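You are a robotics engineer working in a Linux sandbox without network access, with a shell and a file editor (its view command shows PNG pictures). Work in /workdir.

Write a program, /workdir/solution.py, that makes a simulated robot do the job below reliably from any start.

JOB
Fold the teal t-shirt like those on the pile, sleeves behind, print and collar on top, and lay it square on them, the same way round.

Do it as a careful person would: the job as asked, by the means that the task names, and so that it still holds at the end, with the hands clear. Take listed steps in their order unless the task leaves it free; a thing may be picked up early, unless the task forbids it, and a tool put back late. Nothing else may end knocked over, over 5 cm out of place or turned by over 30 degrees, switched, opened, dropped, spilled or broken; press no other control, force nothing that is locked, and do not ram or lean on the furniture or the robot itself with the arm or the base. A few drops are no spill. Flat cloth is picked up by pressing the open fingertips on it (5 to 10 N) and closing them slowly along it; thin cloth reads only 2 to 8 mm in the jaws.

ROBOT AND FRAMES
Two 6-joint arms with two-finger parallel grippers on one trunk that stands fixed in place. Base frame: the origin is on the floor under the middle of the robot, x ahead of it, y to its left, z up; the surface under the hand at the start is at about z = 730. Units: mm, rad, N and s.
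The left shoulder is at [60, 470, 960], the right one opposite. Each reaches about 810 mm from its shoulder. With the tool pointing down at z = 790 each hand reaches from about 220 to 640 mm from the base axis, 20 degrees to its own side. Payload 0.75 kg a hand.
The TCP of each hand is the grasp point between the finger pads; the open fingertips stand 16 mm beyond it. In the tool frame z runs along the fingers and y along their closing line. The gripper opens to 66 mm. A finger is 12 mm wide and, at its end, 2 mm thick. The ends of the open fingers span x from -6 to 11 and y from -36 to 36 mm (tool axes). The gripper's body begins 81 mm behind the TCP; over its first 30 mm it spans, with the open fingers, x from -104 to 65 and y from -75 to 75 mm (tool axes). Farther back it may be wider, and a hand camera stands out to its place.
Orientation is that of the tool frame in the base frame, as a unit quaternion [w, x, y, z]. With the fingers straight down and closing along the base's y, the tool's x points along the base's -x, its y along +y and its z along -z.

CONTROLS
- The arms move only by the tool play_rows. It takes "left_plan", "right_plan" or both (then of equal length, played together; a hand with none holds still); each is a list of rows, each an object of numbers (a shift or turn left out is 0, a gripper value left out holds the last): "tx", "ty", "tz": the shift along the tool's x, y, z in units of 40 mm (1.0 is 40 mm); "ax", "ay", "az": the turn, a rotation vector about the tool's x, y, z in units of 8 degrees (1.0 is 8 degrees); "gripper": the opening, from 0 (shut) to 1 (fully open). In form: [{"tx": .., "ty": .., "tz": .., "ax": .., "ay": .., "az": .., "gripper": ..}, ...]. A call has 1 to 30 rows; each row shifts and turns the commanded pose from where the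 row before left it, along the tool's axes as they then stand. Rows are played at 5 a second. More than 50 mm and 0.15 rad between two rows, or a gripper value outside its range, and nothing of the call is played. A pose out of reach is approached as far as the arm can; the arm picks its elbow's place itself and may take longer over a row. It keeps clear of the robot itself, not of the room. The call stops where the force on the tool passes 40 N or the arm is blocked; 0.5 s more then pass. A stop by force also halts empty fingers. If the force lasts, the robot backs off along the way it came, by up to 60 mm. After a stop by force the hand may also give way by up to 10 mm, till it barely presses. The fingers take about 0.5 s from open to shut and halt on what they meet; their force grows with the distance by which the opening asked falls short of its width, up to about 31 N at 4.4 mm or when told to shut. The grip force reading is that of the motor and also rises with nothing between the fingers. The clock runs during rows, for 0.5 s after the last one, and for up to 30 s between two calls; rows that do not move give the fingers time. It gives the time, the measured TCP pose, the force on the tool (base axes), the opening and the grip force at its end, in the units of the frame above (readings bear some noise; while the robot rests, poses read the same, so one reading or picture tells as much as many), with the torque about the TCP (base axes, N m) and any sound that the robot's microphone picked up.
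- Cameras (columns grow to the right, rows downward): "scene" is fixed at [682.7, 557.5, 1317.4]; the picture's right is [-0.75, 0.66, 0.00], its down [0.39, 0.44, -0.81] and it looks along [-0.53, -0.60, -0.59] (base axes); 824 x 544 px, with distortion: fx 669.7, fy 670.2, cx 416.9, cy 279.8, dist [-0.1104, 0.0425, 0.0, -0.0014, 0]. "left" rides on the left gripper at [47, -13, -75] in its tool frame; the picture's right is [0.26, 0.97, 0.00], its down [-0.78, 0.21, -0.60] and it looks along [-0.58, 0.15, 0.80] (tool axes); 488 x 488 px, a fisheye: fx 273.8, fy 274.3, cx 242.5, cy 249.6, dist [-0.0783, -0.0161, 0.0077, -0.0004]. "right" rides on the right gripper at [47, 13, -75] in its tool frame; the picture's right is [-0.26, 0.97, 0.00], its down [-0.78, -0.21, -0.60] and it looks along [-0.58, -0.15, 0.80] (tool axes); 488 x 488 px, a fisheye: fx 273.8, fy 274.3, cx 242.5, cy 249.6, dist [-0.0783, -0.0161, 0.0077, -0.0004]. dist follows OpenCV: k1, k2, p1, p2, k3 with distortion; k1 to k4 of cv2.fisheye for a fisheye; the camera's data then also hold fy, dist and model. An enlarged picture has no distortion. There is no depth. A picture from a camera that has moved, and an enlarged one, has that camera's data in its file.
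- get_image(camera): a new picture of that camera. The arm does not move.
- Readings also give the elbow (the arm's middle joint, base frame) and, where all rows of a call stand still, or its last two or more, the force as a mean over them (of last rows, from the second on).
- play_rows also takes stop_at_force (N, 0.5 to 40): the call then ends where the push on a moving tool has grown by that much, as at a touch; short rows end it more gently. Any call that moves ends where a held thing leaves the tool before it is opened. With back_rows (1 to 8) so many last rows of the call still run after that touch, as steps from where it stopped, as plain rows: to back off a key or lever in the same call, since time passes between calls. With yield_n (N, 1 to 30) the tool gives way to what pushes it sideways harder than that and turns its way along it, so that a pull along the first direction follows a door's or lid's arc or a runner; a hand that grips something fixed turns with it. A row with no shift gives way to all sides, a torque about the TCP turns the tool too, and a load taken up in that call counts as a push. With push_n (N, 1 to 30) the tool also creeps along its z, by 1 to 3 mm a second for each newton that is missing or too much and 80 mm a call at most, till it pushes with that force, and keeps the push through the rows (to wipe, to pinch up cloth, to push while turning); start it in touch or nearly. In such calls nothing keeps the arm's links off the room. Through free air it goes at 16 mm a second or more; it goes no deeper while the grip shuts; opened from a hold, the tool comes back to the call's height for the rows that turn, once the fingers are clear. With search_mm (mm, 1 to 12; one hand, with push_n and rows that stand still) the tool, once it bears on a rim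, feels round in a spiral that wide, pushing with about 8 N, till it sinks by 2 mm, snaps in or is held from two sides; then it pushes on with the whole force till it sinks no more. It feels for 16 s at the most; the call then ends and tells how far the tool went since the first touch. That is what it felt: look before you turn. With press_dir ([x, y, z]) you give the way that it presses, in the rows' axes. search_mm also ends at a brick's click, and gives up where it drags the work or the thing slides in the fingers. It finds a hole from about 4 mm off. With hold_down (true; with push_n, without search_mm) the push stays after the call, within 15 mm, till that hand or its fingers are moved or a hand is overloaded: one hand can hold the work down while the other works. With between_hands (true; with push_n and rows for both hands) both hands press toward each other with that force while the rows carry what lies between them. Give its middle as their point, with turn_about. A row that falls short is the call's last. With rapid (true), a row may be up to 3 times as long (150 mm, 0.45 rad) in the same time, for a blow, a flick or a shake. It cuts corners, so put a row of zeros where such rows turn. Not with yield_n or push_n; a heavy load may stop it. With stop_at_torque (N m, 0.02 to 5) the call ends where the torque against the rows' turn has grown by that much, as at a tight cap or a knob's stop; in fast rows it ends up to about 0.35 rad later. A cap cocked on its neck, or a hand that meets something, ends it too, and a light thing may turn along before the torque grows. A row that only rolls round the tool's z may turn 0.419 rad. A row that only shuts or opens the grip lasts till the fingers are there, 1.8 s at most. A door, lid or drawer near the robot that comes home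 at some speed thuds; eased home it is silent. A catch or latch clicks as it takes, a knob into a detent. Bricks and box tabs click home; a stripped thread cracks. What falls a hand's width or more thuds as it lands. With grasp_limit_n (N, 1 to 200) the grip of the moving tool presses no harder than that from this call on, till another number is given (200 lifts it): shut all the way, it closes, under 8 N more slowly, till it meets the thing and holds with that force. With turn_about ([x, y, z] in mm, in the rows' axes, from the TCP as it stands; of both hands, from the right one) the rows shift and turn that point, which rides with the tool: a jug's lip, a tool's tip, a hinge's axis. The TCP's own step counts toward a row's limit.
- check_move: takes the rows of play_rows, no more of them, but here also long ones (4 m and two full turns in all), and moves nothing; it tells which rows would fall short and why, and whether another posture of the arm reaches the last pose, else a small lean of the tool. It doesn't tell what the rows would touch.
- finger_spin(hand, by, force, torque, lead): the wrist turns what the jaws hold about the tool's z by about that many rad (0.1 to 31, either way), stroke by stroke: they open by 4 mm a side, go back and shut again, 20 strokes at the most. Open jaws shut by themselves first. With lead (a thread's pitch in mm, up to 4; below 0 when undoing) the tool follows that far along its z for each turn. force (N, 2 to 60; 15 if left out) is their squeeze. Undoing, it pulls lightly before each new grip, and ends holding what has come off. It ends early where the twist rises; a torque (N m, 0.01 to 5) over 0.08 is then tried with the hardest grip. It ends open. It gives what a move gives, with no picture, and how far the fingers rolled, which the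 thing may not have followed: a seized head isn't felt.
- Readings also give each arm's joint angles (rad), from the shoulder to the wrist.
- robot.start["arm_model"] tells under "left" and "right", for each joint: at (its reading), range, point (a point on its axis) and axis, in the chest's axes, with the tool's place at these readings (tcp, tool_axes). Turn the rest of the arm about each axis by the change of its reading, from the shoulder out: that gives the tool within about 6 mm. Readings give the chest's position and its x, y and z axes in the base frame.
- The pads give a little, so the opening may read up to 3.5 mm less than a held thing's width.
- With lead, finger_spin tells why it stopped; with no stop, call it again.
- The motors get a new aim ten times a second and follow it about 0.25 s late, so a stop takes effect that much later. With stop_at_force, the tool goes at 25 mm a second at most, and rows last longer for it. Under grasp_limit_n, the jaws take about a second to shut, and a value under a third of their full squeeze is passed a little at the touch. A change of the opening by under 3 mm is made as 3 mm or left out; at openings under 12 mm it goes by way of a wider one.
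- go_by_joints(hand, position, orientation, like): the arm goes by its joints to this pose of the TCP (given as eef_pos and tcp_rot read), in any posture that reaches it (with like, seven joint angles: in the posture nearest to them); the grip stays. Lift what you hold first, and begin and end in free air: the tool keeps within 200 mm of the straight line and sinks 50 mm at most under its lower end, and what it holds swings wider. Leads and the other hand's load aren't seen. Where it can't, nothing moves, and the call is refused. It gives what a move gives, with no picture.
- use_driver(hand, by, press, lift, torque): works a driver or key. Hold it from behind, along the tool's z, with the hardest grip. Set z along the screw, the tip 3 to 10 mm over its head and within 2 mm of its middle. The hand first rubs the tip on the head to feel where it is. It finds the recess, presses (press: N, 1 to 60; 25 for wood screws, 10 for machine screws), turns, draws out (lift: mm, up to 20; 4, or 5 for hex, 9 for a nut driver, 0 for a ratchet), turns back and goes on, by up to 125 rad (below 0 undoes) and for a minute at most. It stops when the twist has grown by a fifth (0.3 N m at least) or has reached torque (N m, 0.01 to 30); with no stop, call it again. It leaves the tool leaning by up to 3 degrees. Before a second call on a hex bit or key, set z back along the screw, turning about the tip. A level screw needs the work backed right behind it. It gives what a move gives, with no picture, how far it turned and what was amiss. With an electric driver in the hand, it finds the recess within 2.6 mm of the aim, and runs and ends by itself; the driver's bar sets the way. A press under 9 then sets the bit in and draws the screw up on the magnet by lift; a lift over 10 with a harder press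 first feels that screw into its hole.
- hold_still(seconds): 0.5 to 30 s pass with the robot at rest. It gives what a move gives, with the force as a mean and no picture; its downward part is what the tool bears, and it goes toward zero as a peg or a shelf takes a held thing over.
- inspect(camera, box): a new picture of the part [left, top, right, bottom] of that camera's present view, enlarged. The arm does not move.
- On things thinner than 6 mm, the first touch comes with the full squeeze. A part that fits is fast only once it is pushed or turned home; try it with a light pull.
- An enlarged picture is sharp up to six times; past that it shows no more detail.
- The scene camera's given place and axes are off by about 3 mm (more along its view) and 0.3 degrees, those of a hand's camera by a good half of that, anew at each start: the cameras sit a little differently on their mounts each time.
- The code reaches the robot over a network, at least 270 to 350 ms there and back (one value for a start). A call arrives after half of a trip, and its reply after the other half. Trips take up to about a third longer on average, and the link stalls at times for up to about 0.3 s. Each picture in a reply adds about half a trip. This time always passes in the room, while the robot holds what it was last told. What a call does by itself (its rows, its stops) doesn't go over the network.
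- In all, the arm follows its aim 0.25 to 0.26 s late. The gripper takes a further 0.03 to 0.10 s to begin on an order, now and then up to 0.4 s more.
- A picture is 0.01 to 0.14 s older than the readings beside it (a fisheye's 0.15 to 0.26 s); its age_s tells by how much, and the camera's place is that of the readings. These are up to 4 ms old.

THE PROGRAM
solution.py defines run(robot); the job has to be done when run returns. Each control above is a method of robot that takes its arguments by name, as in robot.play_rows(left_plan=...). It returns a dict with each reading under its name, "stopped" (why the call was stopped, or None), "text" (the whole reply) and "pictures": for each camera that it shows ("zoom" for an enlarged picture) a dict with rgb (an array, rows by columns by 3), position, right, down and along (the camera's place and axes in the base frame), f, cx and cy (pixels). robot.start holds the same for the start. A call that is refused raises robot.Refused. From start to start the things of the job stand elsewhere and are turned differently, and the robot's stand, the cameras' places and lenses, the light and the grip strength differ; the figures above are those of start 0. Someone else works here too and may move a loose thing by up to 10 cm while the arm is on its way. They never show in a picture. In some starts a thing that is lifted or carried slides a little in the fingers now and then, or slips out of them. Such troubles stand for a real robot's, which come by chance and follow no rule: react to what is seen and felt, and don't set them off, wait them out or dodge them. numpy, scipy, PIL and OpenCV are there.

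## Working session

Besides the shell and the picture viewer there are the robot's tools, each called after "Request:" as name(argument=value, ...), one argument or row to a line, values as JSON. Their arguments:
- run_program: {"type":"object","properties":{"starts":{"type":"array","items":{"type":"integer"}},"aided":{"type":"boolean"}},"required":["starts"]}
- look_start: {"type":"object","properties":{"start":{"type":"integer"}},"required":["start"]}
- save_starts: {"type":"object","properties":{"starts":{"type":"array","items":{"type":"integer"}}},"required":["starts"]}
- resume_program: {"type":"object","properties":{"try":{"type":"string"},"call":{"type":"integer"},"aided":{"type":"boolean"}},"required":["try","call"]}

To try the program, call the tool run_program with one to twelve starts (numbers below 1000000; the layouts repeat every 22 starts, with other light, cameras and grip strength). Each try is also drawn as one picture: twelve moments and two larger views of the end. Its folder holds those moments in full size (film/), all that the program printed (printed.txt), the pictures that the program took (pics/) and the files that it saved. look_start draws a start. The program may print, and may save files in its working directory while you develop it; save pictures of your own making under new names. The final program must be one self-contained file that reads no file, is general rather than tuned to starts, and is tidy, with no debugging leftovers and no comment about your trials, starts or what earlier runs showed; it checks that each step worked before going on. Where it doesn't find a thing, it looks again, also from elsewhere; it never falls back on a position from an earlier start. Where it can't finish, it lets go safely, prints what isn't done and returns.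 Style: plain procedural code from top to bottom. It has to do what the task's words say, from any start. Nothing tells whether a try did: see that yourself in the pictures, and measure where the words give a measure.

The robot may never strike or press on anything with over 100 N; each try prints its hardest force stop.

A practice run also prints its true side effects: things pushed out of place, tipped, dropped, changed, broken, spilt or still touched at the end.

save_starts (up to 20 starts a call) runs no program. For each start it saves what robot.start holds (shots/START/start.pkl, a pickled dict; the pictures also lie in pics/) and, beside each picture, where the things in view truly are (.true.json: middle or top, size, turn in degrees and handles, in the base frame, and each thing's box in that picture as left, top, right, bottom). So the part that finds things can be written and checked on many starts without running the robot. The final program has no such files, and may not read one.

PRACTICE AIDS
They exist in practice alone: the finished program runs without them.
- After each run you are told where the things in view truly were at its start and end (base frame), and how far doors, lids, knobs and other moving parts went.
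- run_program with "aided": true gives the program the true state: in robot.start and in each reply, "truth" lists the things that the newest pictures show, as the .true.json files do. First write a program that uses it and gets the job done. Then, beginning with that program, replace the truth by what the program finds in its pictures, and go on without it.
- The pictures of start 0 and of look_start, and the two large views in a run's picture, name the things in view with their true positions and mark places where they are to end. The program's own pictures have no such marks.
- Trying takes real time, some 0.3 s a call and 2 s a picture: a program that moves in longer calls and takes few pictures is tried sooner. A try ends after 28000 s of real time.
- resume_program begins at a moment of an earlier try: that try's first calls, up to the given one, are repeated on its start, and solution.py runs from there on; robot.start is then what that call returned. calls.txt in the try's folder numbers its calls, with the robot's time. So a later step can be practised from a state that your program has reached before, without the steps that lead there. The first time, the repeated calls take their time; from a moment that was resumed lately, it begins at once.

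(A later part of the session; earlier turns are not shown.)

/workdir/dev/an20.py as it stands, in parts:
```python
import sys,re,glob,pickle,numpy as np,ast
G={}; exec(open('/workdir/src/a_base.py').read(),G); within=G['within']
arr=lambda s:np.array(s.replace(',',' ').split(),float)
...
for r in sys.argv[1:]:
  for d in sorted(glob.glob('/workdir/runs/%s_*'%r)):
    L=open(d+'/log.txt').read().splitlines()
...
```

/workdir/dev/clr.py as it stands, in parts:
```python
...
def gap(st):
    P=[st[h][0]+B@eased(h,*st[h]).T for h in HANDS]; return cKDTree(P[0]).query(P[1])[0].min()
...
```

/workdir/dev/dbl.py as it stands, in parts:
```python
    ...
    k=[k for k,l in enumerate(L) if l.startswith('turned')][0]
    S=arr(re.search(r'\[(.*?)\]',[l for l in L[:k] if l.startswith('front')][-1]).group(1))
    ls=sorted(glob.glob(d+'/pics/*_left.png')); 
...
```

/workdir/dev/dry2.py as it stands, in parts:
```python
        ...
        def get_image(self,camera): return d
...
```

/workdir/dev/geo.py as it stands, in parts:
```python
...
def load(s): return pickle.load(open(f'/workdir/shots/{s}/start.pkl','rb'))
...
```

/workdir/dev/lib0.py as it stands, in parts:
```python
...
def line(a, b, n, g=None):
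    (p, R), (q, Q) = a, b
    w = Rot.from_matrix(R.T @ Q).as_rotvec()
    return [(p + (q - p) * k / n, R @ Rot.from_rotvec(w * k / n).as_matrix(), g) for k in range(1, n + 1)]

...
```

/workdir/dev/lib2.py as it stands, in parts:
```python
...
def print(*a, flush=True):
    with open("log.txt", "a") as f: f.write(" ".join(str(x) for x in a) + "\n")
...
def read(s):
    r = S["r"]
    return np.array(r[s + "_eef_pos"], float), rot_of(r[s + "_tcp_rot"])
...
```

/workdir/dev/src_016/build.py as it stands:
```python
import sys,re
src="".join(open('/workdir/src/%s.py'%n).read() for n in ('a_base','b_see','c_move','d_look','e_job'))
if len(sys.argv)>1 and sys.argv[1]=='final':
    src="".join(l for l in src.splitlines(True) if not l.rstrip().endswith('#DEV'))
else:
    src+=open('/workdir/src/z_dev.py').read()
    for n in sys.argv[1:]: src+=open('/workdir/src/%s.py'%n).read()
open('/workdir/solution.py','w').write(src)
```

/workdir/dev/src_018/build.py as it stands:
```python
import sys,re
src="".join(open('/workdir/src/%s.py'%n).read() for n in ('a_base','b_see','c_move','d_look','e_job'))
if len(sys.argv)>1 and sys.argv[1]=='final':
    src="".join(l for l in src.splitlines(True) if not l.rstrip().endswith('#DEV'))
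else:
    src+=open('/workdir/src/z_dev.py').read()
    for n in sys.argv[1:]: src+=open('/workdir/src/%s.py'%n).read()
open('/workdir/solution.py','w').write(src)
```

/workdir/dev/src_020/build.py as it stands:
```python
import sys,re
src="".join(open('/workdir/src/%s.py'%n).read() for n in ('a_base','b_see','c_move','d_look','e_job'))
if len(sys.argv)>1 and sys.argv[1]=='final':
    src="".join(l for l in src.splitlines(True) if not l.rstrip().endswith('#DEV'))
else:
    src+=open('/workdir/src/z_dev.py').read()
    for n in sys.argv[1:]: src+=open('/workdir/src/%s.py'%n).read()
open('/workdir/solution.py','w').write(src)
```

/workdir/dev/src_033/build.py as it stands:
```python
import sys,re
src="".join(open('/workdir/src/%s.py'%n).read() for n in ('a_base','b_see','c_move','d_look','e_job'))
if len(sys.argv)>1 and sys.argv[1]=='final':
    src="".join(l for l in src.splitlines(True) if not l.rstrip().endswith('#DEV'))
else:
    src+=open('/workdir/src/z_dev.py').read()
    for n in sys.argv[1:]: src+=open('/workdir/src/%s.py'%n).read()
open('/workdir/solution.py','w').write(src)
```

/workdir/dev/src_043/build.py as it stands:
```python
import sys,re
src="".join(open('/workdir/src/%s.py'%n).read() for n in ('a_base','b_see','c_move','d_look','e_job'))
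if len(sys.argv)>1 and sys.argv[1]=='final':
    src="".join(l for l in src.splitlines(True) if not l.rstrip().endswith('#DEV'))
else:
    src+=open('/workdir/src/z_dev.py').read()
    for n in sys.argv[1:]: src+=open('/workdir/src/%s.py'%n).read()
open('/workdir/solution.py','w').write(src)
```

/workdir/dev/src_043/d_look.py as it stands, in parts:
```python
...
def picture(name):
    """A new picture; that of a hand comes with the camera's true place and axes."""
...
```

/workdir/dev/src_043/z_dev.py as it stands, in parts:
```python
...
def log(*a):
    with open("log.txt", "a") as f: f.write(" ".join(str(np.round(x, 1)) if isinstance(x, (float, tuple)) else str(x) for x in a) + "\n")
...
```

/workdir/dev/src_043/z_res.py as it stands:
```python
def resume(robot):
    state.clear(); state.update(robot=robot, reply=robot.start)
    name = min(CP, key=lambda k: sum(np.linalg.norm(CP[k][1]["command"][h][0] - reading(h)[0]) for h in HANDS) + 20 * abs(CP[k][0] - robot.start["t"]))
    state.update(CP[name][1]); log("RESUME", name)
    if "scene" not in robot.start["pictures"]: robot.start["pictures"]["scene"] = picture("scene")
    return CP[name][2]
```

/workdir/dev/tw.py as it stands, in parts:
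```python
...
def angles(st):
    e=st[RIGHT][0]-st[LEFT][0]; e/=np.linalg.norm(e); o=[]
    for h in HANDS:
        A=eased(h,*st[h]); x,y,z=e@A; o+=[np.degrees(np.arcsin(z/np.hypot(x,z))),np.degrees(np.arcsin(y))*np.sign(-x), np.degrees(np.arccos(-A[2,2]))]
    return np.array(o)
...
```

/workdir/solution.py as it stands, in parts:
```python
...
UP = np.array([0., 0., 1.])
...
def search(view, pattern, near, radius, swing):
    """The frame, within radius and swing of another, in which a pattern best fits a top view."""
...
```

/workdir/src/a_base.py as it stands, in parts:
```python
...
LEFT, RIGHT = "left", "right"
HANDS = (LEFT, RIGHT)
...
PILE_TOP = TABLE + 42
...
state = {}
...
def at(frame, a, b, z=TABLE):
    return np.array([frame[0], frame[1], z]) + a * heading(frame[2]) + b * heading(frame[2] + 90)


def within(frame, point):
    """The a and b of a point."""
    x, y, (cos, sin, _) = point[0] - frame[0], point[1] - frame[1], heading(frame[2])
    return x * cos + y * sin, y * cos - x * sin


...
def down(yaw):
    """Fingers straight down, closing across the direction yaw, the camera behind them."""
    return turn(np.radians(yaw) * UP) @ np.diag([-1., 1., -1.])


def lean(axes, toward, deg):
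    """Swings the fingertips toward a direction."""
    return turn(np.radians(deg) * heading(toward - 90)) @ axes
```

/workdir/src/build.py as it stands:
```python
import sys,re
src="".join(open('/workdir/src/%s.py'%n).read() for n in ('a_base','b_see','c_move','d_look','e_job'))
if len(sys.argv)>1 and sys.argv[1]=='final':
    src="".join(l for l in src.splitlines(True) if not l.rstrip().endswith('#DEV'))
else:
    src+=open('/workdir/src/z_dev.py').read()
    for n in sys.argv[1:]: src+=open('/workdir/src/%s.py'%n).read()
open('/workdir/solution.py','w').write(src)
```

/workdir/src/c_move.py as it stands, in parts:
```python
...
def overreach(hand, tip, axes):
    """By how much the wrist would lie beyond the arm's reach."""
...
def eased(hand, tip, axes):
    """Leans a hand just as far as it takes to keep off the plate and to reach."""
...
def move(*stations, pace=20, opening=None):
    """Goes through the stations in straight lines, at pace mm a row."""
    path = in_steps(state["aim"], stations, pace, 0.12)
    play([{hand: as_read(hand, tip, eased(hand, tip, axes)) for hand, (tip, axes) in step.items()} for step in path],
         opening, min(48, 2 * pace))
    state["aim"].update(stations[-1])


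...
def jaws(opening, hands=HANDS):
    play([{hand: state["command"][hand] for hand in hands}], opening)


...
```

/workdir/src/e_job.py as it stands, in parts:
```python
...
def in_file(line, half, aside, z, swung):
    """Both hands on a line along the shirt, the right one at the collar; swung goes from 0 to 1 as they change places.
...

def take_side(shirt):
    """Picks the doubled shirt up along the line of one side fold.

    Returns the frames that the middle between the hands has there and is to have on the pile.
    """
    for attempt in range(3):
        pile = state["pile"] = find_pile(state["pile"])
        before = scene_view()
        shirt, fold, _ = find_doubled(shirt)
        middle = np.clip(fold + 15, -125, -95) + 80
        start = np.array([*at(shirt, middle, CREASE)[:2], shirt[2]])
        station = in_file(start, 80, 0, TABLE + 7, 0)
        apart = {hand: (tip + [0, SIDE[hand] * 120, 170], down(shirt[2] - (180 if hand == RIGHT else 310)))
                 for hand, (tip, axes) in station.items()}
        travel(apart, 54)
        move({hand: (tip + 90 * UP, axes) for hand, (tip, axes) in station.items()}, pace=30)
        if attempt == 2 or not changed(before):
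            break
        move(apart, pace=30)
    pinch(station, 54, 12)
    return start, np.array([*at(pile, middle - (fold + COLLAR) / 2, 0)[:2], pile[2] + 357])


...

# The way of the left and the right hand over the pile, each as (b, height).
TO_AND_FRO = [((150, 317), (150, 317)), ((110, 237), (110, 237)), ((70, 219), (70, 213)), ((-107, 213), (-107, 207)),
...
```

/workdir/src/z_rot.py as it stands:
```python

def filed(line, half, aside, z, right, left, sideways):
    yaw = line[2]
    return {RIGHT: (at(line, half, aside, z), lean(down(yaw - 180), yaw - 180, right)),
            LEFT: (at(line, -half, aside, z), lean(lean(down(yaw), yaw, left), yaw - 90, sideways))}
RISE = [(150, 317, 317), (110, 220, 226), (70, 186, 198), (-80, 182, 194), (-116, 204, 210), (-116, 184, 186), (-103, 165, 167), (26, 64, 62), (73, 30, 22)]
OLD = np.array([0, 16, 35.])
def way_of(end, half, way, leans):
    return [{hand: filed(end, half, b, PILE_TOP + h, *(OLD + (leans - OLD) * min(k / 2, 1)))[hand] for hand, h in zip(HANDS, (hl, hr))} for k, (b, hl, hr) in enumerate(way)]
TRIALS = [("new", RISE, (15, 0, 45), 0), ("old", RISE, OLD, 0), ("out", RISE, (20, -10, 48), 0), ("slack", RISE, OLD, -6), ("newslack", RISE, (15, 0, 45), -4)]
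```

View /workdir/pics/m.png

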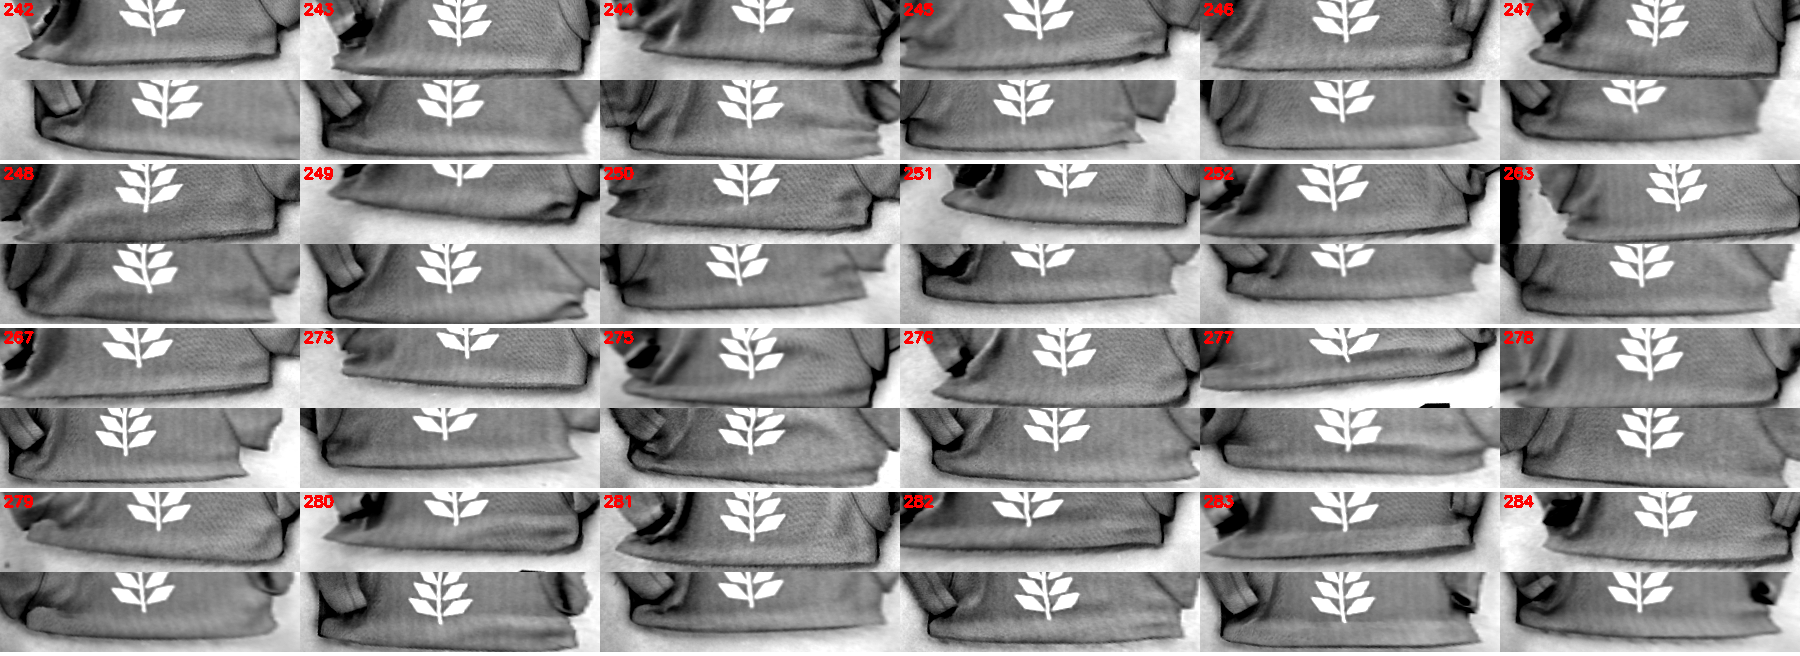

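```bash
cd /workdir; grep -n -A3 "TO_AND_FRO =" dev/src_0*/e_job.py runs/034_*/solution.py runs/041_*/solution.py runs/044_start242/solution.py | grep -v "^--" | cut -c1-260 | awk '!s[substr($0,index($0,":"))]++' | head -20; grep -n -A14 "def fold_onto_pile" $(ls -d runs/041_*|head -1)/solution.py | cut -c1-200; cat src/z_multi.py | cut -c1-250
```

```text
dev/src_033/e_job.py:149:TO_AND_FRO = [((36, 335), (38, 335)), ((3, 266), (-5, 280)), ((-65, 238), (-68, 236)), ((-99, 186), (-110, 188)),
dev/src_033/e_job.py-150-              ((-92, 168), (-101, 170)), ((31, 62), (30, 62)), ((78, 22), (78, 22))]
dev/src_033/e_job.py-151-
dev/src_033/e_job.py-152-
dev/src_043/e_job.py:153:TO_AND_FRO = [((150, 320), (150, 320)), ((110, 240), (110, 240)), ((70, 222), (70, 216)), ((-100, 217), (-100, 211)),
dev/src_043/e_job.py-154-              ((-106, 190), (-106, 190)), ((-96, 170), (-96, 170)), ((30, 64), (30, 62)), ((78, 25), (78, 22))]
dev/src_043/e_job.py-155-
dev/src_043/e_job.py-156-
runs/034_start156/solution.py:705:TO_AND_FRO = [((36, 335), (38, 335)), ((-5, 266), (-5, 280)), ((-71, 238), (-68, 236)), ((-99, 186), (-110, 188)),
runs/034_start156/solution.py-706-              ((-92, 168), (-101, 170)), ((31, 62), (30, 62)), ((78, 22), (78, 22))]
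runs/034_start156/solution.py-707-
runs/034_start156/solution.py-708-
runs/034_start157/solution.py-706-              ((-92, 168), (-101, 170)), ((31, 62), (30, 62)), ((78, 22), (78, 22))]
runs/034_start157/solution.py-707-
runs/034_start157/solution.py-708-
runs/034_start158/solution.py-706-              ((-92, 168), (-101, 170)), ((31, 62), (30, 62)), ((78, 22), (78, 22))]
runs/034_start158/solution.py-707-
runs/034_start158/solution.py-708-
runs/034_start160/solution.py-706-              ((-92, 168), (-101, 170)), ((31, 62), (30, 62)), ((78, 22), (78, 22))]
runs/034_start160/solution.py-707-
709:def fold_onto_pile(end, half):
710-    """Lays the hanging shirt on the pile to and fro, so that both of its sides come to lie under its front."""
711-    checkpoint("lay", end, half)  #DEV
712-    stations = [{hand: in_file(end, half, aside, PILE_TOP + height, 1)[hand] for hand, (aside, height) in zip(HANDS, points)}
713-                for points in TO_AND_FRO]
714-    laid = stations[-1]
715-    move(*stations, pace=12)
716-    settle(laid)
717-    show("laid"); tell("laid")  #DEV
718-    check_hold()
719-    out = heading(end[2] + 90)
720-    let_go(28, 18 * out + 25 * UP, 30 * out + 130 * UP)
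721-    move({**shifted(np.array([0, 200, 40]), [LEFT]), **shifted(np.array([0, -100, 40]), [RIGHT])}, pace=40)
722-
723-

TAIL = [(26, 64, 62, 0), (73, 30, 22, 0)]
HEAD = [(150, 317, 317, 0)]
VARS = {
 "base": HEAD + [(110, 237, 237, 0), (70, 219, 213, 0), (-107, 213, 207, 0), (-112, 186, 186, 0), (-101, 167, 167, 0)] + TAIL,
 "low": HEAD + [(110, 229, 229, 0), (70, 206, 206, 0), (-107, 198, 198, 0), (-112, 180, 180, 0), (-101, 162, 162, 0)] + TAIL,
 "lowL": HEAD + [(110, 228, 237, 0), (70, 200, 213, 0), (-112, 192, 207, 0), (-117, 178, 186, 0), (-105, 162, 167, 0)] + TAIL,
 "lower": HEAD + [(110, 220, 226, 0), (70, 186, 198, 0), (-122, 178, 192, 0), (-122, 170, 178, 0), (-105, 158, 164, 0)] + TAIL,
 "rise": HEAD + [(110, 220, 226, 0), (70, 186, 198, 0), (-80, 182, 194, 0), (-116, 204, 210, 0), (-116, 184, 186, 0), (-103, 165, 167, 0)] + TAIL,
 "slope": HEAD + [(110, 275, 275, 0), (30, 250, 255, 0), (-20, 215, 222, 0), (-116, 188, 198, 0), (-116, 176, 182, 0), (-103, 162, 166, 0)] + TAIL,
}
REPEAT = 2
def shape(tag, k):
    rep = state["robot"].get_image(camera="scene"); S = state["pile"]
    t = [a for a in rep.get("truth", []) if a["name"] == "teal t-shirt"]
    s = sorted([(a["centre"][2], np.r_[a["centre"][:2], a["yaw"] + 90]) for a in rep.get("truth", []) if a["name"].startswith("folded")], key=lambda v: -v[0])
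    if s and s[0][0] > 755: S = s[0][1]
    cv2.imwrite("lay_%02d_%s.png" % (k, tag), picture("left")["rgb"][..., ::-1])
    if t:
        t = t[0]; ab = np.array([within(S, q) for q in t["corners"]])
        log("V", tag, np.hstack([*[ab[np.argmax(ab @ np.array(w))] for w in ((-1, 1), (1, 1), (-1, -1), (1, -1))], *[within(S, p) for p in t["own_corners"][1:3]], within(S, t["neck"]),
            *[np.r_[within(S, pose_of(h)[0]), pose_of(h)[0][2] - PILE_TOP] for h in HANDS], S - state["pile"]]).round().astype(int).tolist())
def fold_onto_pile(shirt):
    start, end = take_side(shirt)
    half = swing_round(start, end); state.pop("trail")
    checkpoint("multi", end, half)
    rng = np.random.default_rng(int(abs(end[0]) * 1000))
    for k, name in enumerate([n for _ in range(REPEAT) for n in rng.permutation(list(VARS))]):
        stations = [{hand: in_file(np.array([*at(end, da, 0)[:2], end[2]]), half, b, PILE_TOP + h, 1)[hand] for hand, h in zip(HANDS, (hl, hr))} for b, hl, hr, da in VARS[name]]
        move(*stations, pace=16); shape(name, k)
        move(*[in_file(end, half, b, PILE_TOP + h, 1) for b, h in ((50, 130), (30, 300), (60, 375))], pace=28); jaws(0)
    raise SystemExit
def tell(tag): pass
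_run = run
def run(robot):
    try: _run(robot)
    except SystemExit: pass
```

```bash
cd /workdir/src; cat > z_rot2.py <<'E'
HEAD = [(150, 317, 317), (110, 220, 226), (70, 186, 198)]
TAIL = [(26, 64, 62), (73, 30, 22)]
RISE = HEAD + [(-80, 182, 194), (-116, 204, 210), (-116, 184, 186), (-103, 165, 167)] + TAIL
STEEP = [(36, 335, 335), (-3, 266, 280), (-68, 238, 236), (-105, 186, 188), (-98, 168, 170)] + TAIL
ARC = HEAD + [(-80, 182, 194), (-145, 180, 186), (-110, 182, 184), (-60, 165, 165), (0, 112, 110), (40, 64, 62), (73, 30, 22)]
FLAT = HEAD + [(-80, 160, 170), (-175, 140, 146), (-140, 168, 170), (-90, 175, 175), (-40, 155, 155), (10, 105, 103), (45, 60, 58), (73, 30, 22)]
UPRIGHT = HEAD + [(-30, 186, 198), (-68, 238, 240), (-105, 186, 188), (-98, 168, 170)] + TAIL
OLD = np.array([0, 16, 35.]); NEW = (15, 0, 45)
def way_of(end, half, way, leans, dh=0, db=0):
    n = len(way); w = lambda k: float(2 <= k < n - 2)
    return [{hand: filed(end, half, b + s * db * w(k), PILE_TOP + h + s * dh * w(k), *(OLD + (leans - OLD) * min(k / 2, 1)))[hand] for hand, h, s in zip(HANDS, (hl, hr), (-0.5, 0.5))} for k, (b, hl, hr) in enumerate(way)]
TRIALS = [("steep", STEEP, OLD, 0), ("arc", ARC, OLD, 0), ("flat", FLAT, OLD, 0), ("upright", UPRIGHT, OLD, 0), ("steepnew", STEEP, NEW, 0), ("arcnew", ARC, NEW, 0),
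          ("Rup", RISE, NEW, 0, 24, 0), ("Lup", RISE, NEW, 0, -30, 0), ("Llead", RISE, NEW, 0, 0, 24), ("Rlead", RISE, NEW, 0, 0, -24), ("taut", RISE, NEW, 5), ("flatnew", FLAT, NEW, 0)]
def shape(tag, k):
    rep = state["robot"].get_image(camera="scene"); S = state["pile"]
    t = [a for a in rep.get("truth", []) if a["name"] == "teal t-shirt"]
    s = sorted([(a["centre"][2], np.r_[a["centre"][:2], a["yaw"] + 90]) for a in rep.get("truth", []) if a["name"].startswith("folded")], key=lambda v: -v[0])
    if s and s[0][0] > 755: S = s[0][1]
    cv2.imwrite("lay_%02d_%s.png" % (k, tag), picture("left")["rgb"][..., ::-1])
    if t:
        t = t[0]; ab = np.array([within(S, q) for q in t["corners"]])
        log("V %-9s" % tag, " ".join("%4d" % x for x in np.hstack([*[ab[np.argmax(ab @ np.array(w))] for w in ((-1, 1), (1, 1), (-1, -1), (1, -1))], *[within(S, p) for p in t["own_corners"][1:3]], within(S, t["neck"]), t["top_z"] - PILE_TOP]).round()))
def run(robot):
    end, half = resume(robot); state.pop("trail", None)
    for k, (name, way, leans, more, *rest) in enumerate(TRIALS):
        move(*way_of(end, half + more, way, np.array(leans), *rest), pace=16); shape(name, k)
        if k + 1 < len(TRIALS): move(*[in_file(end, half, b, PILE_TOP + h, 1) for b, h in ((50, 130), (30, 300), (60, 375))], pace=28); jaws(0)
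E
python3 build.py z_cp z_res z_rot z_rot2; cat > ../dev/lv.py <<'E'
import cv2,glob,numpy as np,sys
rows=[]; N=6
for r in sys.argv[1:]:
  for d in sorted(glob.glob("/workdir/runs/%s*"%r)):
    print(d[-12:],'nearA     farA      nearB     farB      hem       sleeve    neck'); print(''.join(l for l in open(d+'/log.txt') if l.startswith(('V','SHORT','STOP','UNREACH'))),end='')
    ims=[]
    for f in sorted(glob.glob(d+"/lay_*.png")):
        im=cv2.imread(f)[60:230,20:290].copy(); cv2.putText(im,d[-3:]+" "+f.split("lay_")[1][3:-4],(5,15),0,0.5,(0,0,255),1); ims.append(im)
    while len(ims)%N: ims.append(ims[0]*0)
    rows+=[np.hstack(ims[i:i+N]) for i in range(0,len(ims),N)]
cv2.imwrite("/workdir/pics/r.png",np.vstack(rows))
E
```

```text
(no output)
```

Request:
resume_program(
  try="049_start284",
  call=112,
  aided=true,
)

```text
start 284: the program crashed; ended at 239 s after 20 calls; force stops 0; side effects: tee pile was pushed out of place; tee is still touched; picture: runs/054_start284/film.png
truly, at the start (base frame, mm): teal t-shirt middle [438.0, 57.0, 732.0], its own corners (two of the hem, then the upper outer ends) [[207.0, -111.0, 732.0], [206.0, 222.0, 732.0], [552.0, 310.0, 733.0], [553.0, -194.0, 733.0]], the middle of its top edge [641.0, 58.0, 732.0], 100% lying open; folded teal t-shirt middle [347.0, -303.0, 761.0], turned -74.0 degrees; folded teal t-shirt middle [360.0, -302.0, 740.0], turned -77.0 degrees
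truly, at the end (base frame, mm): teal t-shirt middle [345.0, -272.0, 835.0], its own corners (two of the hem, then the upper outer ends) [[442.0, -308.0, 898.0], [410.0, -179.0, 795.0], [392.0, -102.0, 776.0], [377.0, -266.0, 793.0]], the middle of its top edge [456.0, -304.0, 860.0], 26% lying open; folded teal t-shirt middle [367.0, -163.0, 761.0], turned -93.0 degrees; folded teal t-shirt middle [374.0, -184.0, 740.0], turned -93.0 degrees; mixing dish middle [372.0, -750.0, 928.0], turned 0.0 degrees; spray bottle middle [642.0, -700.0, 1045.0], turned 0.0 degrees
Traceback (most recent call last):
  File "solution.py", line 1070, in run
    move(*way_of(end, half + more, way, np.array(leans), *rest), pace=16); shape(name, k)
    ~~~~^^^^^^^^^^^^^^^^^^^^^^^^^^^^^^^^^^^^^^^^^^^^^^^^^^^^^^^^^^^^^^^^^
  File "solution.py", line 362, in move
    play([{hand: as_read(hand, tip, eased(hand, tip, axes)) for hand, (tip, axes) in step.items()} for step in path],
    ~~~~^^^^^^^^^^^^^^^^^^^^^^^^^^^^^^^^^^^^^^^^^^^^^^^^^^^^^^^^^^^^^^^^^^^^^^^^^^^^^^^^^^^^^^^^^^^^^^^^^^^^^^^^^^^^^
  File "solution.py", line 355, in play
    raise Trouble("an arm is held up on its way")
<run_path>.Trouble: an arm is held up on its way
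```

Request:
resume_program(
  try="049_start276",
  call=112,
  aided=true,
)

```text
start 276: the program crashed; ended at 247 s after 20 calls; force stops 0; side effects: tee pile was pushed out of place; tee is still touched; picture: runs/055_start276/film.png
truly, at the start (base frame, mm): teal t-shirt middle [456.0, 154.0, 732.0], its own corners (two of the hem, then the upper outer ends) [[250.0, -44.0, 732.0], [203.0, 286.0, 732.0], [534.0, 420.0, 733.0], [605.0, -80.0, 733.0]], the middle of its top edge [657.0, 182.0, 732.0], 100% lying open; folded teal t-shirt middle [384.0, -312.0, 761.0], turned -115.0 degrees; folded teal t-shirt middle [389.0, -318.0, 740.0], turned -118.0 degrees
truly, at the end (base frame, mm): teal t-shirt middle [371.0, -262.0, 839.0], its own corners (two of the hem, then the upper outer ends) [[456.0, -295.0, 858.0], [451.0, -182.0, 787.0], [426.0, -100.0, 775.0], [400.0, -249.0, 789.0]], the middle of its top edge [483.0, -306.0, 855.0], 25% lying open; folded teal t-shirt middle [390.0, -167.0, 761.0], turned -93.0 degrees; folded teal t-shirt middle [401.0, -191.0, 740.0], turned -95.0 degrees; spray bottle middle [642.0, -700.0, 1045.0], turned 0.0 degrees
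Traceback (most recent call last):
  File "solution.py", line 1070, in run
    move(*way_of(end, half + more, way, np.array(leans), *rest), pace=16); shape(name, k)
    ~~~~^^^^^^^^^^^^^^^^^^^^^^^^^^^^^^^^^^^^^^^^^^^^^^^^^^^^^^^^^^^^^^^^^
  File "solution.py", line 362, in move
    play([{hand: as_read(hand, tip, eased(hand, tip, axes)) for hand, (tip, axes) in step.items()} for step in path],
    ~~~~^^^^^^^^^^^^^^^^^^^^^^^^^^^^^^^^^^^^^^^^^^^^^^^^^^^^^^^^^^^^^^^^^^^^^^^^^^^^^^^^^^^^^^^^^^^^^^^^^^^^^^^^^^^^^
  File "solution.py", line 355, in play
    raise Trouble("an arm is held up on its way")
<run_path>.Trouble: an arm is held up on its way
```

```bash
cd /workdir; python3 dev/lv.py 054 055
```

```text
054_start284 nearA     farA      nearB     farB      hem       sleeve    neck
V steep     -112   78   87   76  -75 -102   93  -97   32   21   12    4  101    3   47
V arc       -113   79  111   56 -102  -68   99  -91   46   -6   23   45  102    6   52
UNREACH left [ 257.4 -314.5  914.9] 16
UNREACH left [ 256.2 -328.   912. ] 29
UNREACH left [ 257.2 -316.4  921.3] 16
SHORT left hand : row 4 (row 4: the arm is stretched; short by 6.0 mm and 0.105 rad) t=233/446  | l [ 263 -300  909] e[ 2  3 -2] F[ 1  9 12] w3.4 g33 | r [ 421 -319  920] e[ 1  2 -4] F[14  7  1] w4.4 g33
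SHORT left hand : row 1 (row 1: the arm is stretched; short by 5.0 mm and 0.087 rad) t=234/465  | l [ 261 -302  911] e[1 2 0] F[1 3 7] w3.4 g33 | r [ 420 -322  919] e[ 1  2 -3] F[14  7  0] w4.4 g33
SHORT left hand : row 1 (row 1: joint 6 at its end (1 is at the shoulder); short by 1.0 mm and 0.052 rad) t=235/485  | l [ 261 -307  913] e[2 2 1] F[0 4 9] w3.4 g33 | r [ 420 -324  918] e[ 1  2 -3] F[13  7  1] w4.4 g34
SHORT left hand : row 1 (row 1: joint 2, 6 at its end (1 is at the shoulder); short by 2.0 mm and 0.07 rad) t=236/505  | l [ 260 -308  912] e[1 2 0] F[-2  6 11] w3.4 g33 | r [ 420 -325  919] e[ 1  2 -3] F[15  6  0] w4.4 g34
SHORT left hand : row 1 (row 1: joint 2, 6 at its end (1 is at the shoulder); short by 2.0 mm and 0.07 rad) t=237/524  | l [ 260 -309  912] e[1 1 0] F[-2  4 12] w3.4 g33 | r [ 420 -326  918] e[ 1  2 -4] F[15  7  1] w4.4 g33
SHORT left hand : row 1 (row 1: joint 2, 6 at its end (1 is at the shoulder); short by 1.0 mm and 0.052 rad) t=238/543  | l [ 261 -311  913] e[1 1 0] F[-2  4 12] w3.4 g32 | r [ 419 -326  918] e[ 0  2 -4] F[13  6  0] w4.4 g33
055_start276 nearA     farA      nearB     farB      hem       sleeve    neck
V steep     -113   87  119   52  -77  -93   84  -92   57    4   24   10  104    7   54
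V arc       -112   88  120   59  -74  -94  104  -90   72  -18   26   42  112   18   47
UNREACH left [ 274.6 -307.1  917.7] 11
UNREACH left [ 273.3 -320.6  914.9] 24
UNREACH left [ 272.  -334.1  912. ] 37
UNREACH left [ 273.1 -322.5  921.3] 23
UNREACH left [ 274.2 -310.9  930.7] 10
SHORT left hand : row 4 (row 4: the arm is stretched; short by 4.0 mm and 0.105 rad) t=241/602  | l [ 285 -296  922] e[7 4 4] F[-1 -1  2] w5.2 g21 | r [ 431 -315  918] e[-1  3 -8] F[16  8 -1] w4.8 g33
SHORT left hand : row 1 (row 1: the arm is stretched; short by 4.0 mm and 0.105 rad) t=242/623  | l [ 283 -297  920] e[4 4 2] F[ 0 -2  0] w5.2 g21 | r [ 431 -318  918] e[-1  2 -8] F[14  6 -1] w4.8 g33
SHORT left hand : row 1 (row 1: the arm is stretched; short by 3.0 mm and 0.087 rad) t=244/640  | l [ 283 -298  922] e[4 5 4] F[0 0 4] w5.2 g21 | r [ 431 -318  917] e[ 0  2 -8] F[15  8  0] w4.8 g33
SHORT left hand : row 1 (row 1: joint 6 at its end (1 is at the shoulder); short by 3.0 mm and 0.087 rad) t=245/657  | l [ 282 -298  917] e[3 4 1] F[-1  4  9] w5.2 g21 | r [ 431 -319  917] e[ 0  2 -8] F[12  6 -1] w4.8 g33
SHORT left hand : row 1 (row 1: joint 6 at its end (1 is at the shoulder); short by 3.0 mm and 0.087 rad) t=246/671  | l [ 281 -299  916] e[3 4 0] F[-3  5 13] w5.2 g21 | r [ 431 -319  917] e[ 0  3 -8] F[12  6 -2] w4.8 g33
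SHORT left hand : row 1 (row 1: joint 6 at its end (1 is at the shoulder); short by 2.0 mm and 0.087 rad) t=247/685  | l [ 282 -300  916] e[4 3 0] F[-4  6 14] w5.2 g21 | r [ 431 -319  917] e[ 0  3 -8] F[12  5 -1] w4.8 g33
```

View /workdir/pics/r.png

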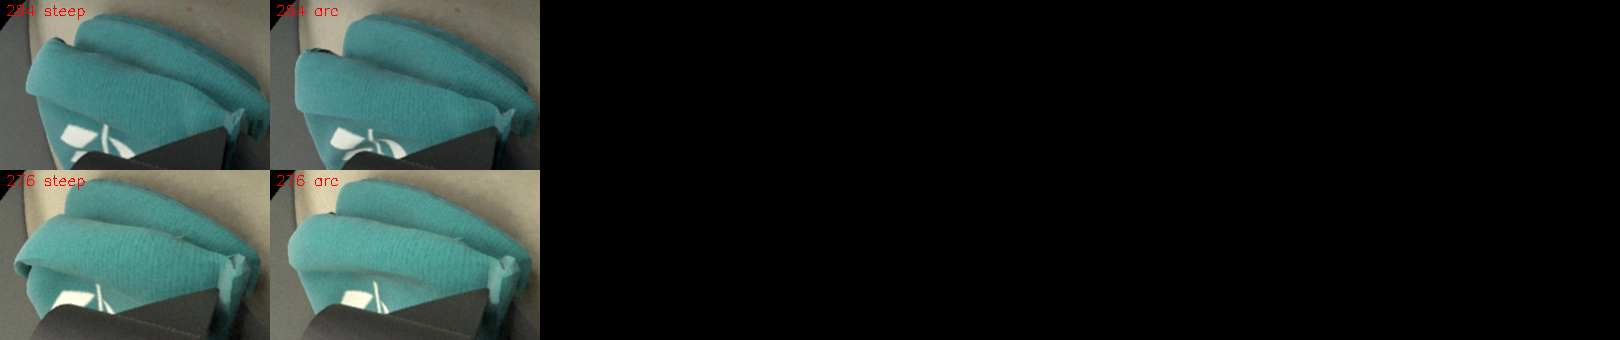

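```bash
cd /workdir; ls runs | cut -c1-3 | uniq -c | awk '$1>5{printf "%s(%s) ",$2,$1}'; echo; cat > dev/an21.py <<'E'
import sys,re,glob,numpy as np,ast
G={}; exec(open('/workdir/src/a_base.py').read(),G); within=G['within']
arr=lambda s:np.array(s.replace(',',' ').split(),float)
for r in sys.argv[1:]:
  o=[]
  for d in sorted(glob.glob('/workdir/runs/%s_*'%r)):
    try:
        L=open(d+'/log.txt').read().splitlines(); k=[k for k,l in enumerate(L) if l.startswith('turned')][0]
        pile=arr(re.search(r'\[(.*?)\]',[l for l in L[:k] if l.startswith('pile')][-1]).group(1))
        l=[l for l in L if l.startswith('T laid')][-1]; m=re.search(r'top ([\d.]+) corners (\[\[.*?\]\]) own (\[\[.*?\]\]) neck (\[.*?\])',l); top,c,ow,n=[np.array(ast.literal_eval(x),float) for x in m.groups()]
    except Exception as e: continue
    ab=np.array([within(pile,q) for q in c]); nA,fA,nB,fB=[ab[np.argmax(ab@np.array(w))] for w in ((-1,1),(1,1),(-1,-1),(1,-1))]
    o.append((fB[0]-nB[0],nB[0],fB[0],nB[1],fB[1],within(pile,ow[1])[0],top))
  o=np.array(o); print(r,'len',np.sort(o[:,0]).round().astype(int),'| mean nB,fB,bnB,bfB,hem,top',o[:,1:].mean(0).round(),o[:,1:].std(0).round())
E
python3 dev/an21.py $(ls runs | cut -c1-3 | uniq -c | awk '$1>5 && $2>"019" && $2!="049" && $2!="048" && $2!="047"{print $2}') 2>&1 | cut -c1-220; diff <(sed -n '/^def pinch/,/^def hover/p;/^def in_file/,/^def fold_onto/p' $(ls -d runs/041_*|head -1)/solution.py) <(sed -n '/^def pinch/,/^def hover/p;/^def in_file/,/^def fold_onto/p' runs/046_start284/solution.py) | cut -c1-200
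```

```text
006(8) 007(6) 009(8) 010(11) 011(6) 012(8) 013(8) 014(8) 015(8) 016(8) 017(8) 018(8) 019(8) 021(8) 032(12) 033(12) 034(12) 041(12) 042(12) 043(12) 044(12) 045(9) 046(12) 049(12) 
021 len [174 192 201 202 208 210 211 225] | mean nB,fB,bnB,bfB,hem,top [-99. 104. -80. -79.  64. 809.] [10. 13. 17. 17. 30.  5.]
032 len [196 197 197 200 203 204 207 208 210 211 213 220] | mean nB,fB,bnB,bfB,hem,top [-101.  104.  -78.  -89.   83.  804.] [10. 10. 14. 12. 14.  2.]
033 len [182 184 186 187 187 204 208 208 210 210 211 219] | mean nB,fB,bnB,bfB,hem,top [-98. 101. -78. -89.  87. 807.] [15. 14. 16. 15. 12.  4.]
034 len [192 197 197 199 201 203 204 204 206 210 211 213] | mean nB,fB,bnB,bfB,hem,top [-104.   99.  -91.  -97.   65.  804.] [ 9.  7. 17. 10. 14.  3.]
041 len [191 198 199 203 203 205 208 213 214 214 216 224] | mean nB,fB,bnB,bfB,hem,top [-111.   96.  -80.  -91.   63.  804.] [ 8. 14.  8. 17.  9.  2.]
042 len [167 182 186 206 211 213 215 219 221 225 232 238] | mean nB,fB,bnB,bfB,hem,top [-105.  104.  -93.  -82.   44.  804.] [16. 14. 12. 18. 18.  2.]
043 len [203 205 210 213 215 215 215 216 217 219 224] | mean nB,fB,bnB,bfB,hem,top [-108.  106.  -81.  -80.   39.  807.] [11. 10. 12. 10. 15.  4.]
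044 len [194 204 209 209 211 212 212 214 216 222 223 225] | mean nB,fB,bnB,bfB,hem,top [-112.  101.  -81.  -85.   59.  803.] [ 9.  8.  6. 13.  9.  3.]
Traceback (most recent call last):
  File "/workdir/dev/an21.py", line 14, in <module>
    o=np.array(o); print(r,'len',np.sort(o[:,0]).round().astype(int),'| mean nB,fB,bnB,bfB,hem,top',o[:,1:].mean(0).round(),o[:,1:].std(0).round())
                                         ~^^^^^
IndexError: too many indices for array: array is 1-dimensional, but 2 were indexed
2c2,5
<     """Picks the cloth up at a station; a hand that comes up empty tries again and presses harder."""
---
>     """Picks the cloth up at a station; a hand that comes up empty tries again and presses harder.
> 
>     Pressed on the table the fingers may stick short of shut, so the hands ease off slowly before they lift.
>     """
8a12
>         move(shifted(24 * UP, station), pace=3)
11a16
>             state["trail"] = []
13c18
<         move(shifted(30 * UP, station))
---
>         move(shifted(15 * UP, station))
59d63
<     check_hold()
63d66
<     check_hold()
68,69c71,72
< TO_AND_FRO = [((36, 335), (38, 335)), ((-1, 266), (-5, 280)), ((-68, 238), (-68, 236)), ((-99, 186), (-110, 188)),
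<               ((-92, 168), (-101, 170)), ((31, 62), (30, 62)), ((78, 22), (78, 22))]
---
> TO_AND_FRO = [((150, 317), (150, 317)), ((110, 237), (110, 237)), ((70, 219), (70, 213)), ((-107, 213), (-107, 207)),
>               ((-112, 186), (-112, 186)), ((-101, 167), (-101, 167)), ((26, 64), (26, 62)), ((73, 30), (73, 22))]
72c75
< def fold_onto_pile(end, half):
---
> def fold_onto_pile(shirt):
```

```bash
cd /workdir; python3 dev/an21.py 046; diff runs/044_start242/solution.py runs/046_start284/solution.py | cut -c1-200; echo ======; diff <(sed -n '/^def press/,/^def hover/p;/^def take_middle/,/^def pat/p' $(ls -d runs/043_*|head -1)/solution.py) <(sed -n '/^def press/,/^def hover/p;/^def take_middle/,/^def pat/p' runs/044_start242/solution.py) | cut -c1-200 | head -60
```

```text
046 len [179 185 186 191 201 203 211 211 212 215 216 223] | mean nB,fB,bnB,bfB,hem,top [-104.   98.  -88.  -88.   59.  806.] [10. 11.  8. 13. 10.  3.]
24c24
< BODY, CREASE = 167., 104.
---
> BODY, CREASE = 167., 98.
413c413,416
<     """Picks the cloth up at a station; a hand that comes up empty tries again and presses harder."""
---
>     """Picks the cloth up at a station; a hand that comes up empty tries again and presses harder.
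> 
>     Pressed on the table the fingers may stick short of shut, so the hands ease off slowly before they lift.
>     """
418,419c421,423
<         for width in (opening / 2, 0, 0):
<             jaws(width, station)
---
>         jaws(opening / 2, station)
>         jaws(0, station)
>         move(shifted(24 * UP, station), pace=3)
425c429
<         move(shifted(30 * UP, station))
---
>         move(shifted(15 * UP, station))
604c608
<             move(shifted(way / 3 + 25 * UP), shifted(way + 18 * UP), pace=10)
---
>             move(shifted(way / 3 + 2 * UP), shifted(way - 6 * UP), pace=10)
724,725c728,729
< TO_AND_FRO = [((150, 320), (150, 320)), ((110, 240), (110, 240)), ((70, 222), (70, 216)), ((-100, 217), (-100, 211)),
<               ((-106, 190), (-106, 190)), ((-96, 170), (-96, 170)), ((30, 64), (30, 62)), ((78, 30), (78, 22))]
---
> TO_AND_FRO = [((150, 317), (150, 317)), ((110, 237), (110, 237)), ((70, 219), (70, 213)), ((-107, 213), (-107, 207)),
>               ((-112, 186), (-112, 186)), ((-101, 167), (-101, 167)), ((26, 64), (26, 62)), ((73, 30), (73, 22))]
======
19,20c19,20
<         jaws(opening / 2, station)
<         jaws(0, station)
---
>         for width in (opening / 2, 0, 0):
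>             jaws(width, station)
23a24
>             state["trail"] = []
52c53
< def fold_in_half():
---
> def fold_in_half(laid):
53a55
>     take_middle(laid)
62,65c64,66
<     check_hold()
<     laid = abreast(line, half, 282, 12)
<     move(*[abreast(line, half, *point) for point in ((6, 188), (115, 176), (205, 135), (262, 58))], laid, pace=15)
<     settle(laid)
---
>     last = abreast(line, half, 282, 12)
>     move(*[abreast(line, half, *point) for point in ((6, 188), (115, 176), (205, 135), (262, 58))], last, pace=15)
>     settle(last)
67d67
<     check_hold()
123d122
<     check_hold()
127d125
<     check_hold()
133c131,132
<               ((-106, 190), (-106, 190)), ((-96, 170), (-96, 170)), ((30, 64), (30, 62)), ((78, 25), (78, 22))]
---
>               ((-106, 190), (-106, 190)), ((-96, 170), (-96, 170)), ((30, 64), (30, 62)), ((78, 30), (78, 22))]
> 
134a134,135
> def fold_onto_pile(shirt):
>     """Hangs the doubled shirt and lays it on the pile to and fro, so that both sides come to lie under its front.
136,137c137,140
< def fold_onto_pile(end, half):
<     """Lays the hanging shirt on the pile to and fro, so that both of its sides come to lie under its front."""
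---
>     The first stroke is long and low: trailing over the pile, the lower side and its sleeve are drawn straight.
>     """
>     start, end = take_side(shirt)
>     half = swing_round(start, end)
142c145
<     move(*stations, pace=12)
---
>     move(*stations, pace=16)
145d147
<     check_hold()
```

```bash
cd /workdir; cat > dev/an22.py <<'E'
import sys,re,glob,numpy as np,ast,collections
for r in sys.argv[1:]:
    D=collections.defaultdict(dict)
    for d in sorted(glob.glob('/workdir/runs/%s_*'%r)):
        for l in open(d+'/log.txt'):
            if l.startswith('V '):
                n=l.split()[1]; v=ast.literal_eval(l[l.index('['):]); D[n].setdefault(d[-3:],[]).append(v)
    runs=sorted({k for v in D.values() for k in v}); print(r,' '*5,' '.join('%7s'%x for x in runs))
    for n,v in D.items():
        A=np.array([x for k in v for x in v[k]])
        print('%-9s'%n,' '.join('%7s'%('/'.join(str(x[6]-x[4]) for x in v.get(k,[]))) for k in runs),'| <195: %.2f'%np.mean(A[:,6]-A[:,4]<195),'nB',A[:,4:8].mean(0).round(),A[:,4:8].std(0).round())
E
python3 dev/an22.py 045 049; grep -m1 -n "CREASE =" runs/045_*/solution.py | head -1; grep -c "24 \* UP, station" $(ls -d runs/045_*|head -1)/solution.py; grep -A12 "^VARS" $(ls -d runs/045_*|head -1)/solution.py | cut -c1-220
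```

```text
045       
049           245     251     267     276     277     279     280     283     284     286     288     292
slope     213/214 216/209 208/207 209/207 201/217 209/209 210/211 213/211 207/210 208/216 210/217 194/198 | <195: 0.04 nB [-109.  -82.  100.  -87.] [6. 7. 7. 6.]
rise      207/216 201/203 201/210 213/194 199/213 218/216 205/201 207/211 206/205 202/201 212/213 204/191 | <195: 0.08 nB [-111.  -89.   95.  -95.] [6. 8. 8. 5.]
lowL      209/211 200/203 209/206 199/202 200/200 213/217 205/201 209/213 201/209 203/201 210/210 202/194 | <195: 0.04 nB [-107.  -85.   99.  -94.] [6. 9. 7. 5.]
low       208/216 211/212 210/207 207/200 208/215 217/212 203/207 213/213 205/231 215/205 210/210 196/196 | <195: 0.00 nB [-111.  -81.   98.  -84.] [ 6.  9. 10.  9.]
lower     207/224 209/210 211/213 222/211 207/204 221/223 201/207 212/212 211/208 210/206 210/210 208/200 | <195: 0.00 nB [-107.  -81.  104.  -85.] [7. 8. 7. 6.]
base      211/205 205/201 197/201 191/190 203/237 204/209 200/198 205/210 185/224 204/206 216/205 200/188 | <195: 0.17 nB [-109.  -93.   95.  -90.] [ 7.  8. 10. 10.]
runs/045_start241/solution.py:24:BODY, CREASE = 167., 104.
0
```

```bash
cd /workdir/src; python3 - <<'E'
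s=open('e_job.py').read()
old=s[s.index('def in_file'):s.index('def take_side')]
new='''def in_file(line, half, aside, z, stage):
    """Both hands on a line along the shirt, the right one at the collar.

    The stage goes from 0 to 1 as they change places, and on to 2 as they lay the shirt down.
    Their bodies have no room side by side, so they lean out of each other's way.
    """
    right, left, sideways = (np.interp(stage, [0, 0.5, 0.75, 1, 2], leans)
                             for leans in ([30, 20, 12, 0, 8], [0, 12, 16, 16, 8], [0, 0, 20, 35, 40]))
    yaw = line[2]
    return {RIGHT: (at(line, half, aside, z), lean(down(yaw - 180), yaw - 180, right)),
            LEFT: (at(line, -half, aside, z), lean(lean(down(yaw), yaw, left), yaw - 90, sideways))}


'''
s=s.replace(old,new)
old=s[s.index('# The way of the left and the right hand'):s.index('def fold_onto_pile')]
new='''# The hands' way over the pile: b, and the heights of the left and the right one.
TO_AND_FRO = [(150, 317, 317), (110, 225, 228), (70, 196, 202), (-113, 190, 196),
              (-116, 176, 180), (-103, 161, 163), (26, 64, 62), (73, 30, 22)]


'''
s=s.replace(old,new)
old=s[s.index('    stations = [{hand: in_file(end'):s.index('    laid = stations[-1]')]
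new='''    stations = [{hand: in_file(end, half, aside, PILE_TOP + height, 1 + index / 2)[hand] for hand, height in zip(HANDS, heights)}
                for index, (aside, *heights) in enumerate(TO_AND_FRO)]
'''
s=s.replace(old,new)
open('e_job.py','w').write(s)
E
grep -n "^HANDS" a_base.py; cat ../dev/clr.py | head -40; python3 build.py
```

```text
12:HANDS = (LEFT, RIGHT)
exec(open('tw.py').read().split("print('inplane")[0]); exec(open('/workdir/src/z_rot.py').read(),G); globals().update({k:v for k,v in G.items() if not k.startswith('__')})
from scipy.spatial import cKDTree
def box(x,y,z): return np.stack(np.meshgrid(*[np.linspace(a,b,int(abs(b-a)/6)+2) for a,b in (x,y,z)]),-1).reshape(-1,3)
B=np.vstack([box((-30,30),(-75,75),(-121,-91)),box((-104,0),(-28,28),(-150,-110)),box((0,65),(-25,25),(-106,-86)),box((-35,35),(-35,35),(-230,-121)),box((-15,15),(-30,30),(-91,-40))])
def gap(st):
    P=[st[h][0]+B@eased(h,*st[h]).T for h in HANDS]; return cKDTree(P[0]).query(P[1])[0].min()
for d in sys.argv[1:]:
    t,keep,(end,half)=pickle.load(open((glob.glob(d+'/cp_lay.pkl')+glob.glob(d+'/cp_multi.pkl'))[0],'rb')); state.update(keep)
    for name,way,leans,more in TRIALS[:3]:
        W=way_of(end,half+more,way,np.array(leans)); print(d[-3:],name,'gap',f([gap(s) for s in W]),'| Lin',f([angles(s)[0] for s in W][::2]),'| Llean',f([angles(s)[2] for s in W][::2]),'| Rin',f([angles(s)[3] for s in W][::2]),'| over',f([max(overreach(h,s[h][0],eased(h,*s[h])) for s in W) for h in HANDS]))
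```

```bash
cd /workdir/dev; cat > clr2.py <<'E'
exec(open('clr.py').read().split("for d in sys.argv")[0])
for d in sys.argv[1:]:
    t,keep,(end,half)=pickle.load(open((glob.glob(d+'/cp_lay.pkl')+glob.glob(d+'/cp_multi.pkl'))[0],'rb')); state.update(keep)
    W=[{hand: in_file(end, half, aside, PILE_TOP + height, 1 + index / 2)[hand] for hand, height in zip(HANDS, heights)} for index, (aside, *heights) in enumerate(TO_AND_FRO)]
    print(d[-3:],'gap',f([gap(s) for s in W]),'| Lin',f([angles(s)[0] for s in W][::2]),'| Llean',f([angles(s)[2] for s in W][::2]),'| over',f([max(overreach(h,s[h][0],eased(h,*s[h])) for s in W) for h in HANDS]))
E
python3 clr2.py ../runs/046_*
```

```text
267 gap   29   27   35   70   71   60   31   38 | Lin   16    6   14    9 | Llean   38   41   62   41 | over   -0   -1
273 gap   28   37   38   68   67   57   30   29 | Lin   16    6   12    9 | Llean   38   41   59   41 | over   -1   -0
275 gap   28   27   38   69   68   56   30   33 | Lin   16    6   12    9 | Llean   38   41   59   41 | over   -1   -1
276 gap   23   34   38   73   73   67   30   29 | Lin   16    6   13    9 | Llean   38   41   65   41 | over   -1   -0
277 gap   26   41   36   61   61   50   30   29 | Lin   16    6   11    9 | Llean   38   41   55   41 | over   -1   -0
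278 gap   29   34   33   69   68   56   30   29 | Lin   16    6   14    9 | Llean   38   41   60   41 | over   -0   -2
279 gap   32   34   41   71   70   60   30   29 | Lin   16    6   14    9 | Llean   38   41   61   41 | over   -1   -1
280 gap   26   38   33   59   58   48   30   29 | Lin   16    6   11    9 | Llean   38   41   54   41 | over   -2   -0
281 gap   34   32   44   66   65   55   30   29 | Lin   16    6   13    9 | Llean   38   41   58   41 | over   -1   -1
282 gap   28   39   37   64   63   51   30   29 | Lin   16    6   12    9 | Llean   38   41   57   41 | over   -1   -2
283 gap   31   33   42   68   68   56   30   29 | Lin   16    6   12    9 | Llean   38   41   59   41 | over   -1   -0
284 gap   26   41   36   72   71   60   31   29 | Lin   16    6   12    9 | Llean   38   41   60   41 | over   -0   -0
```

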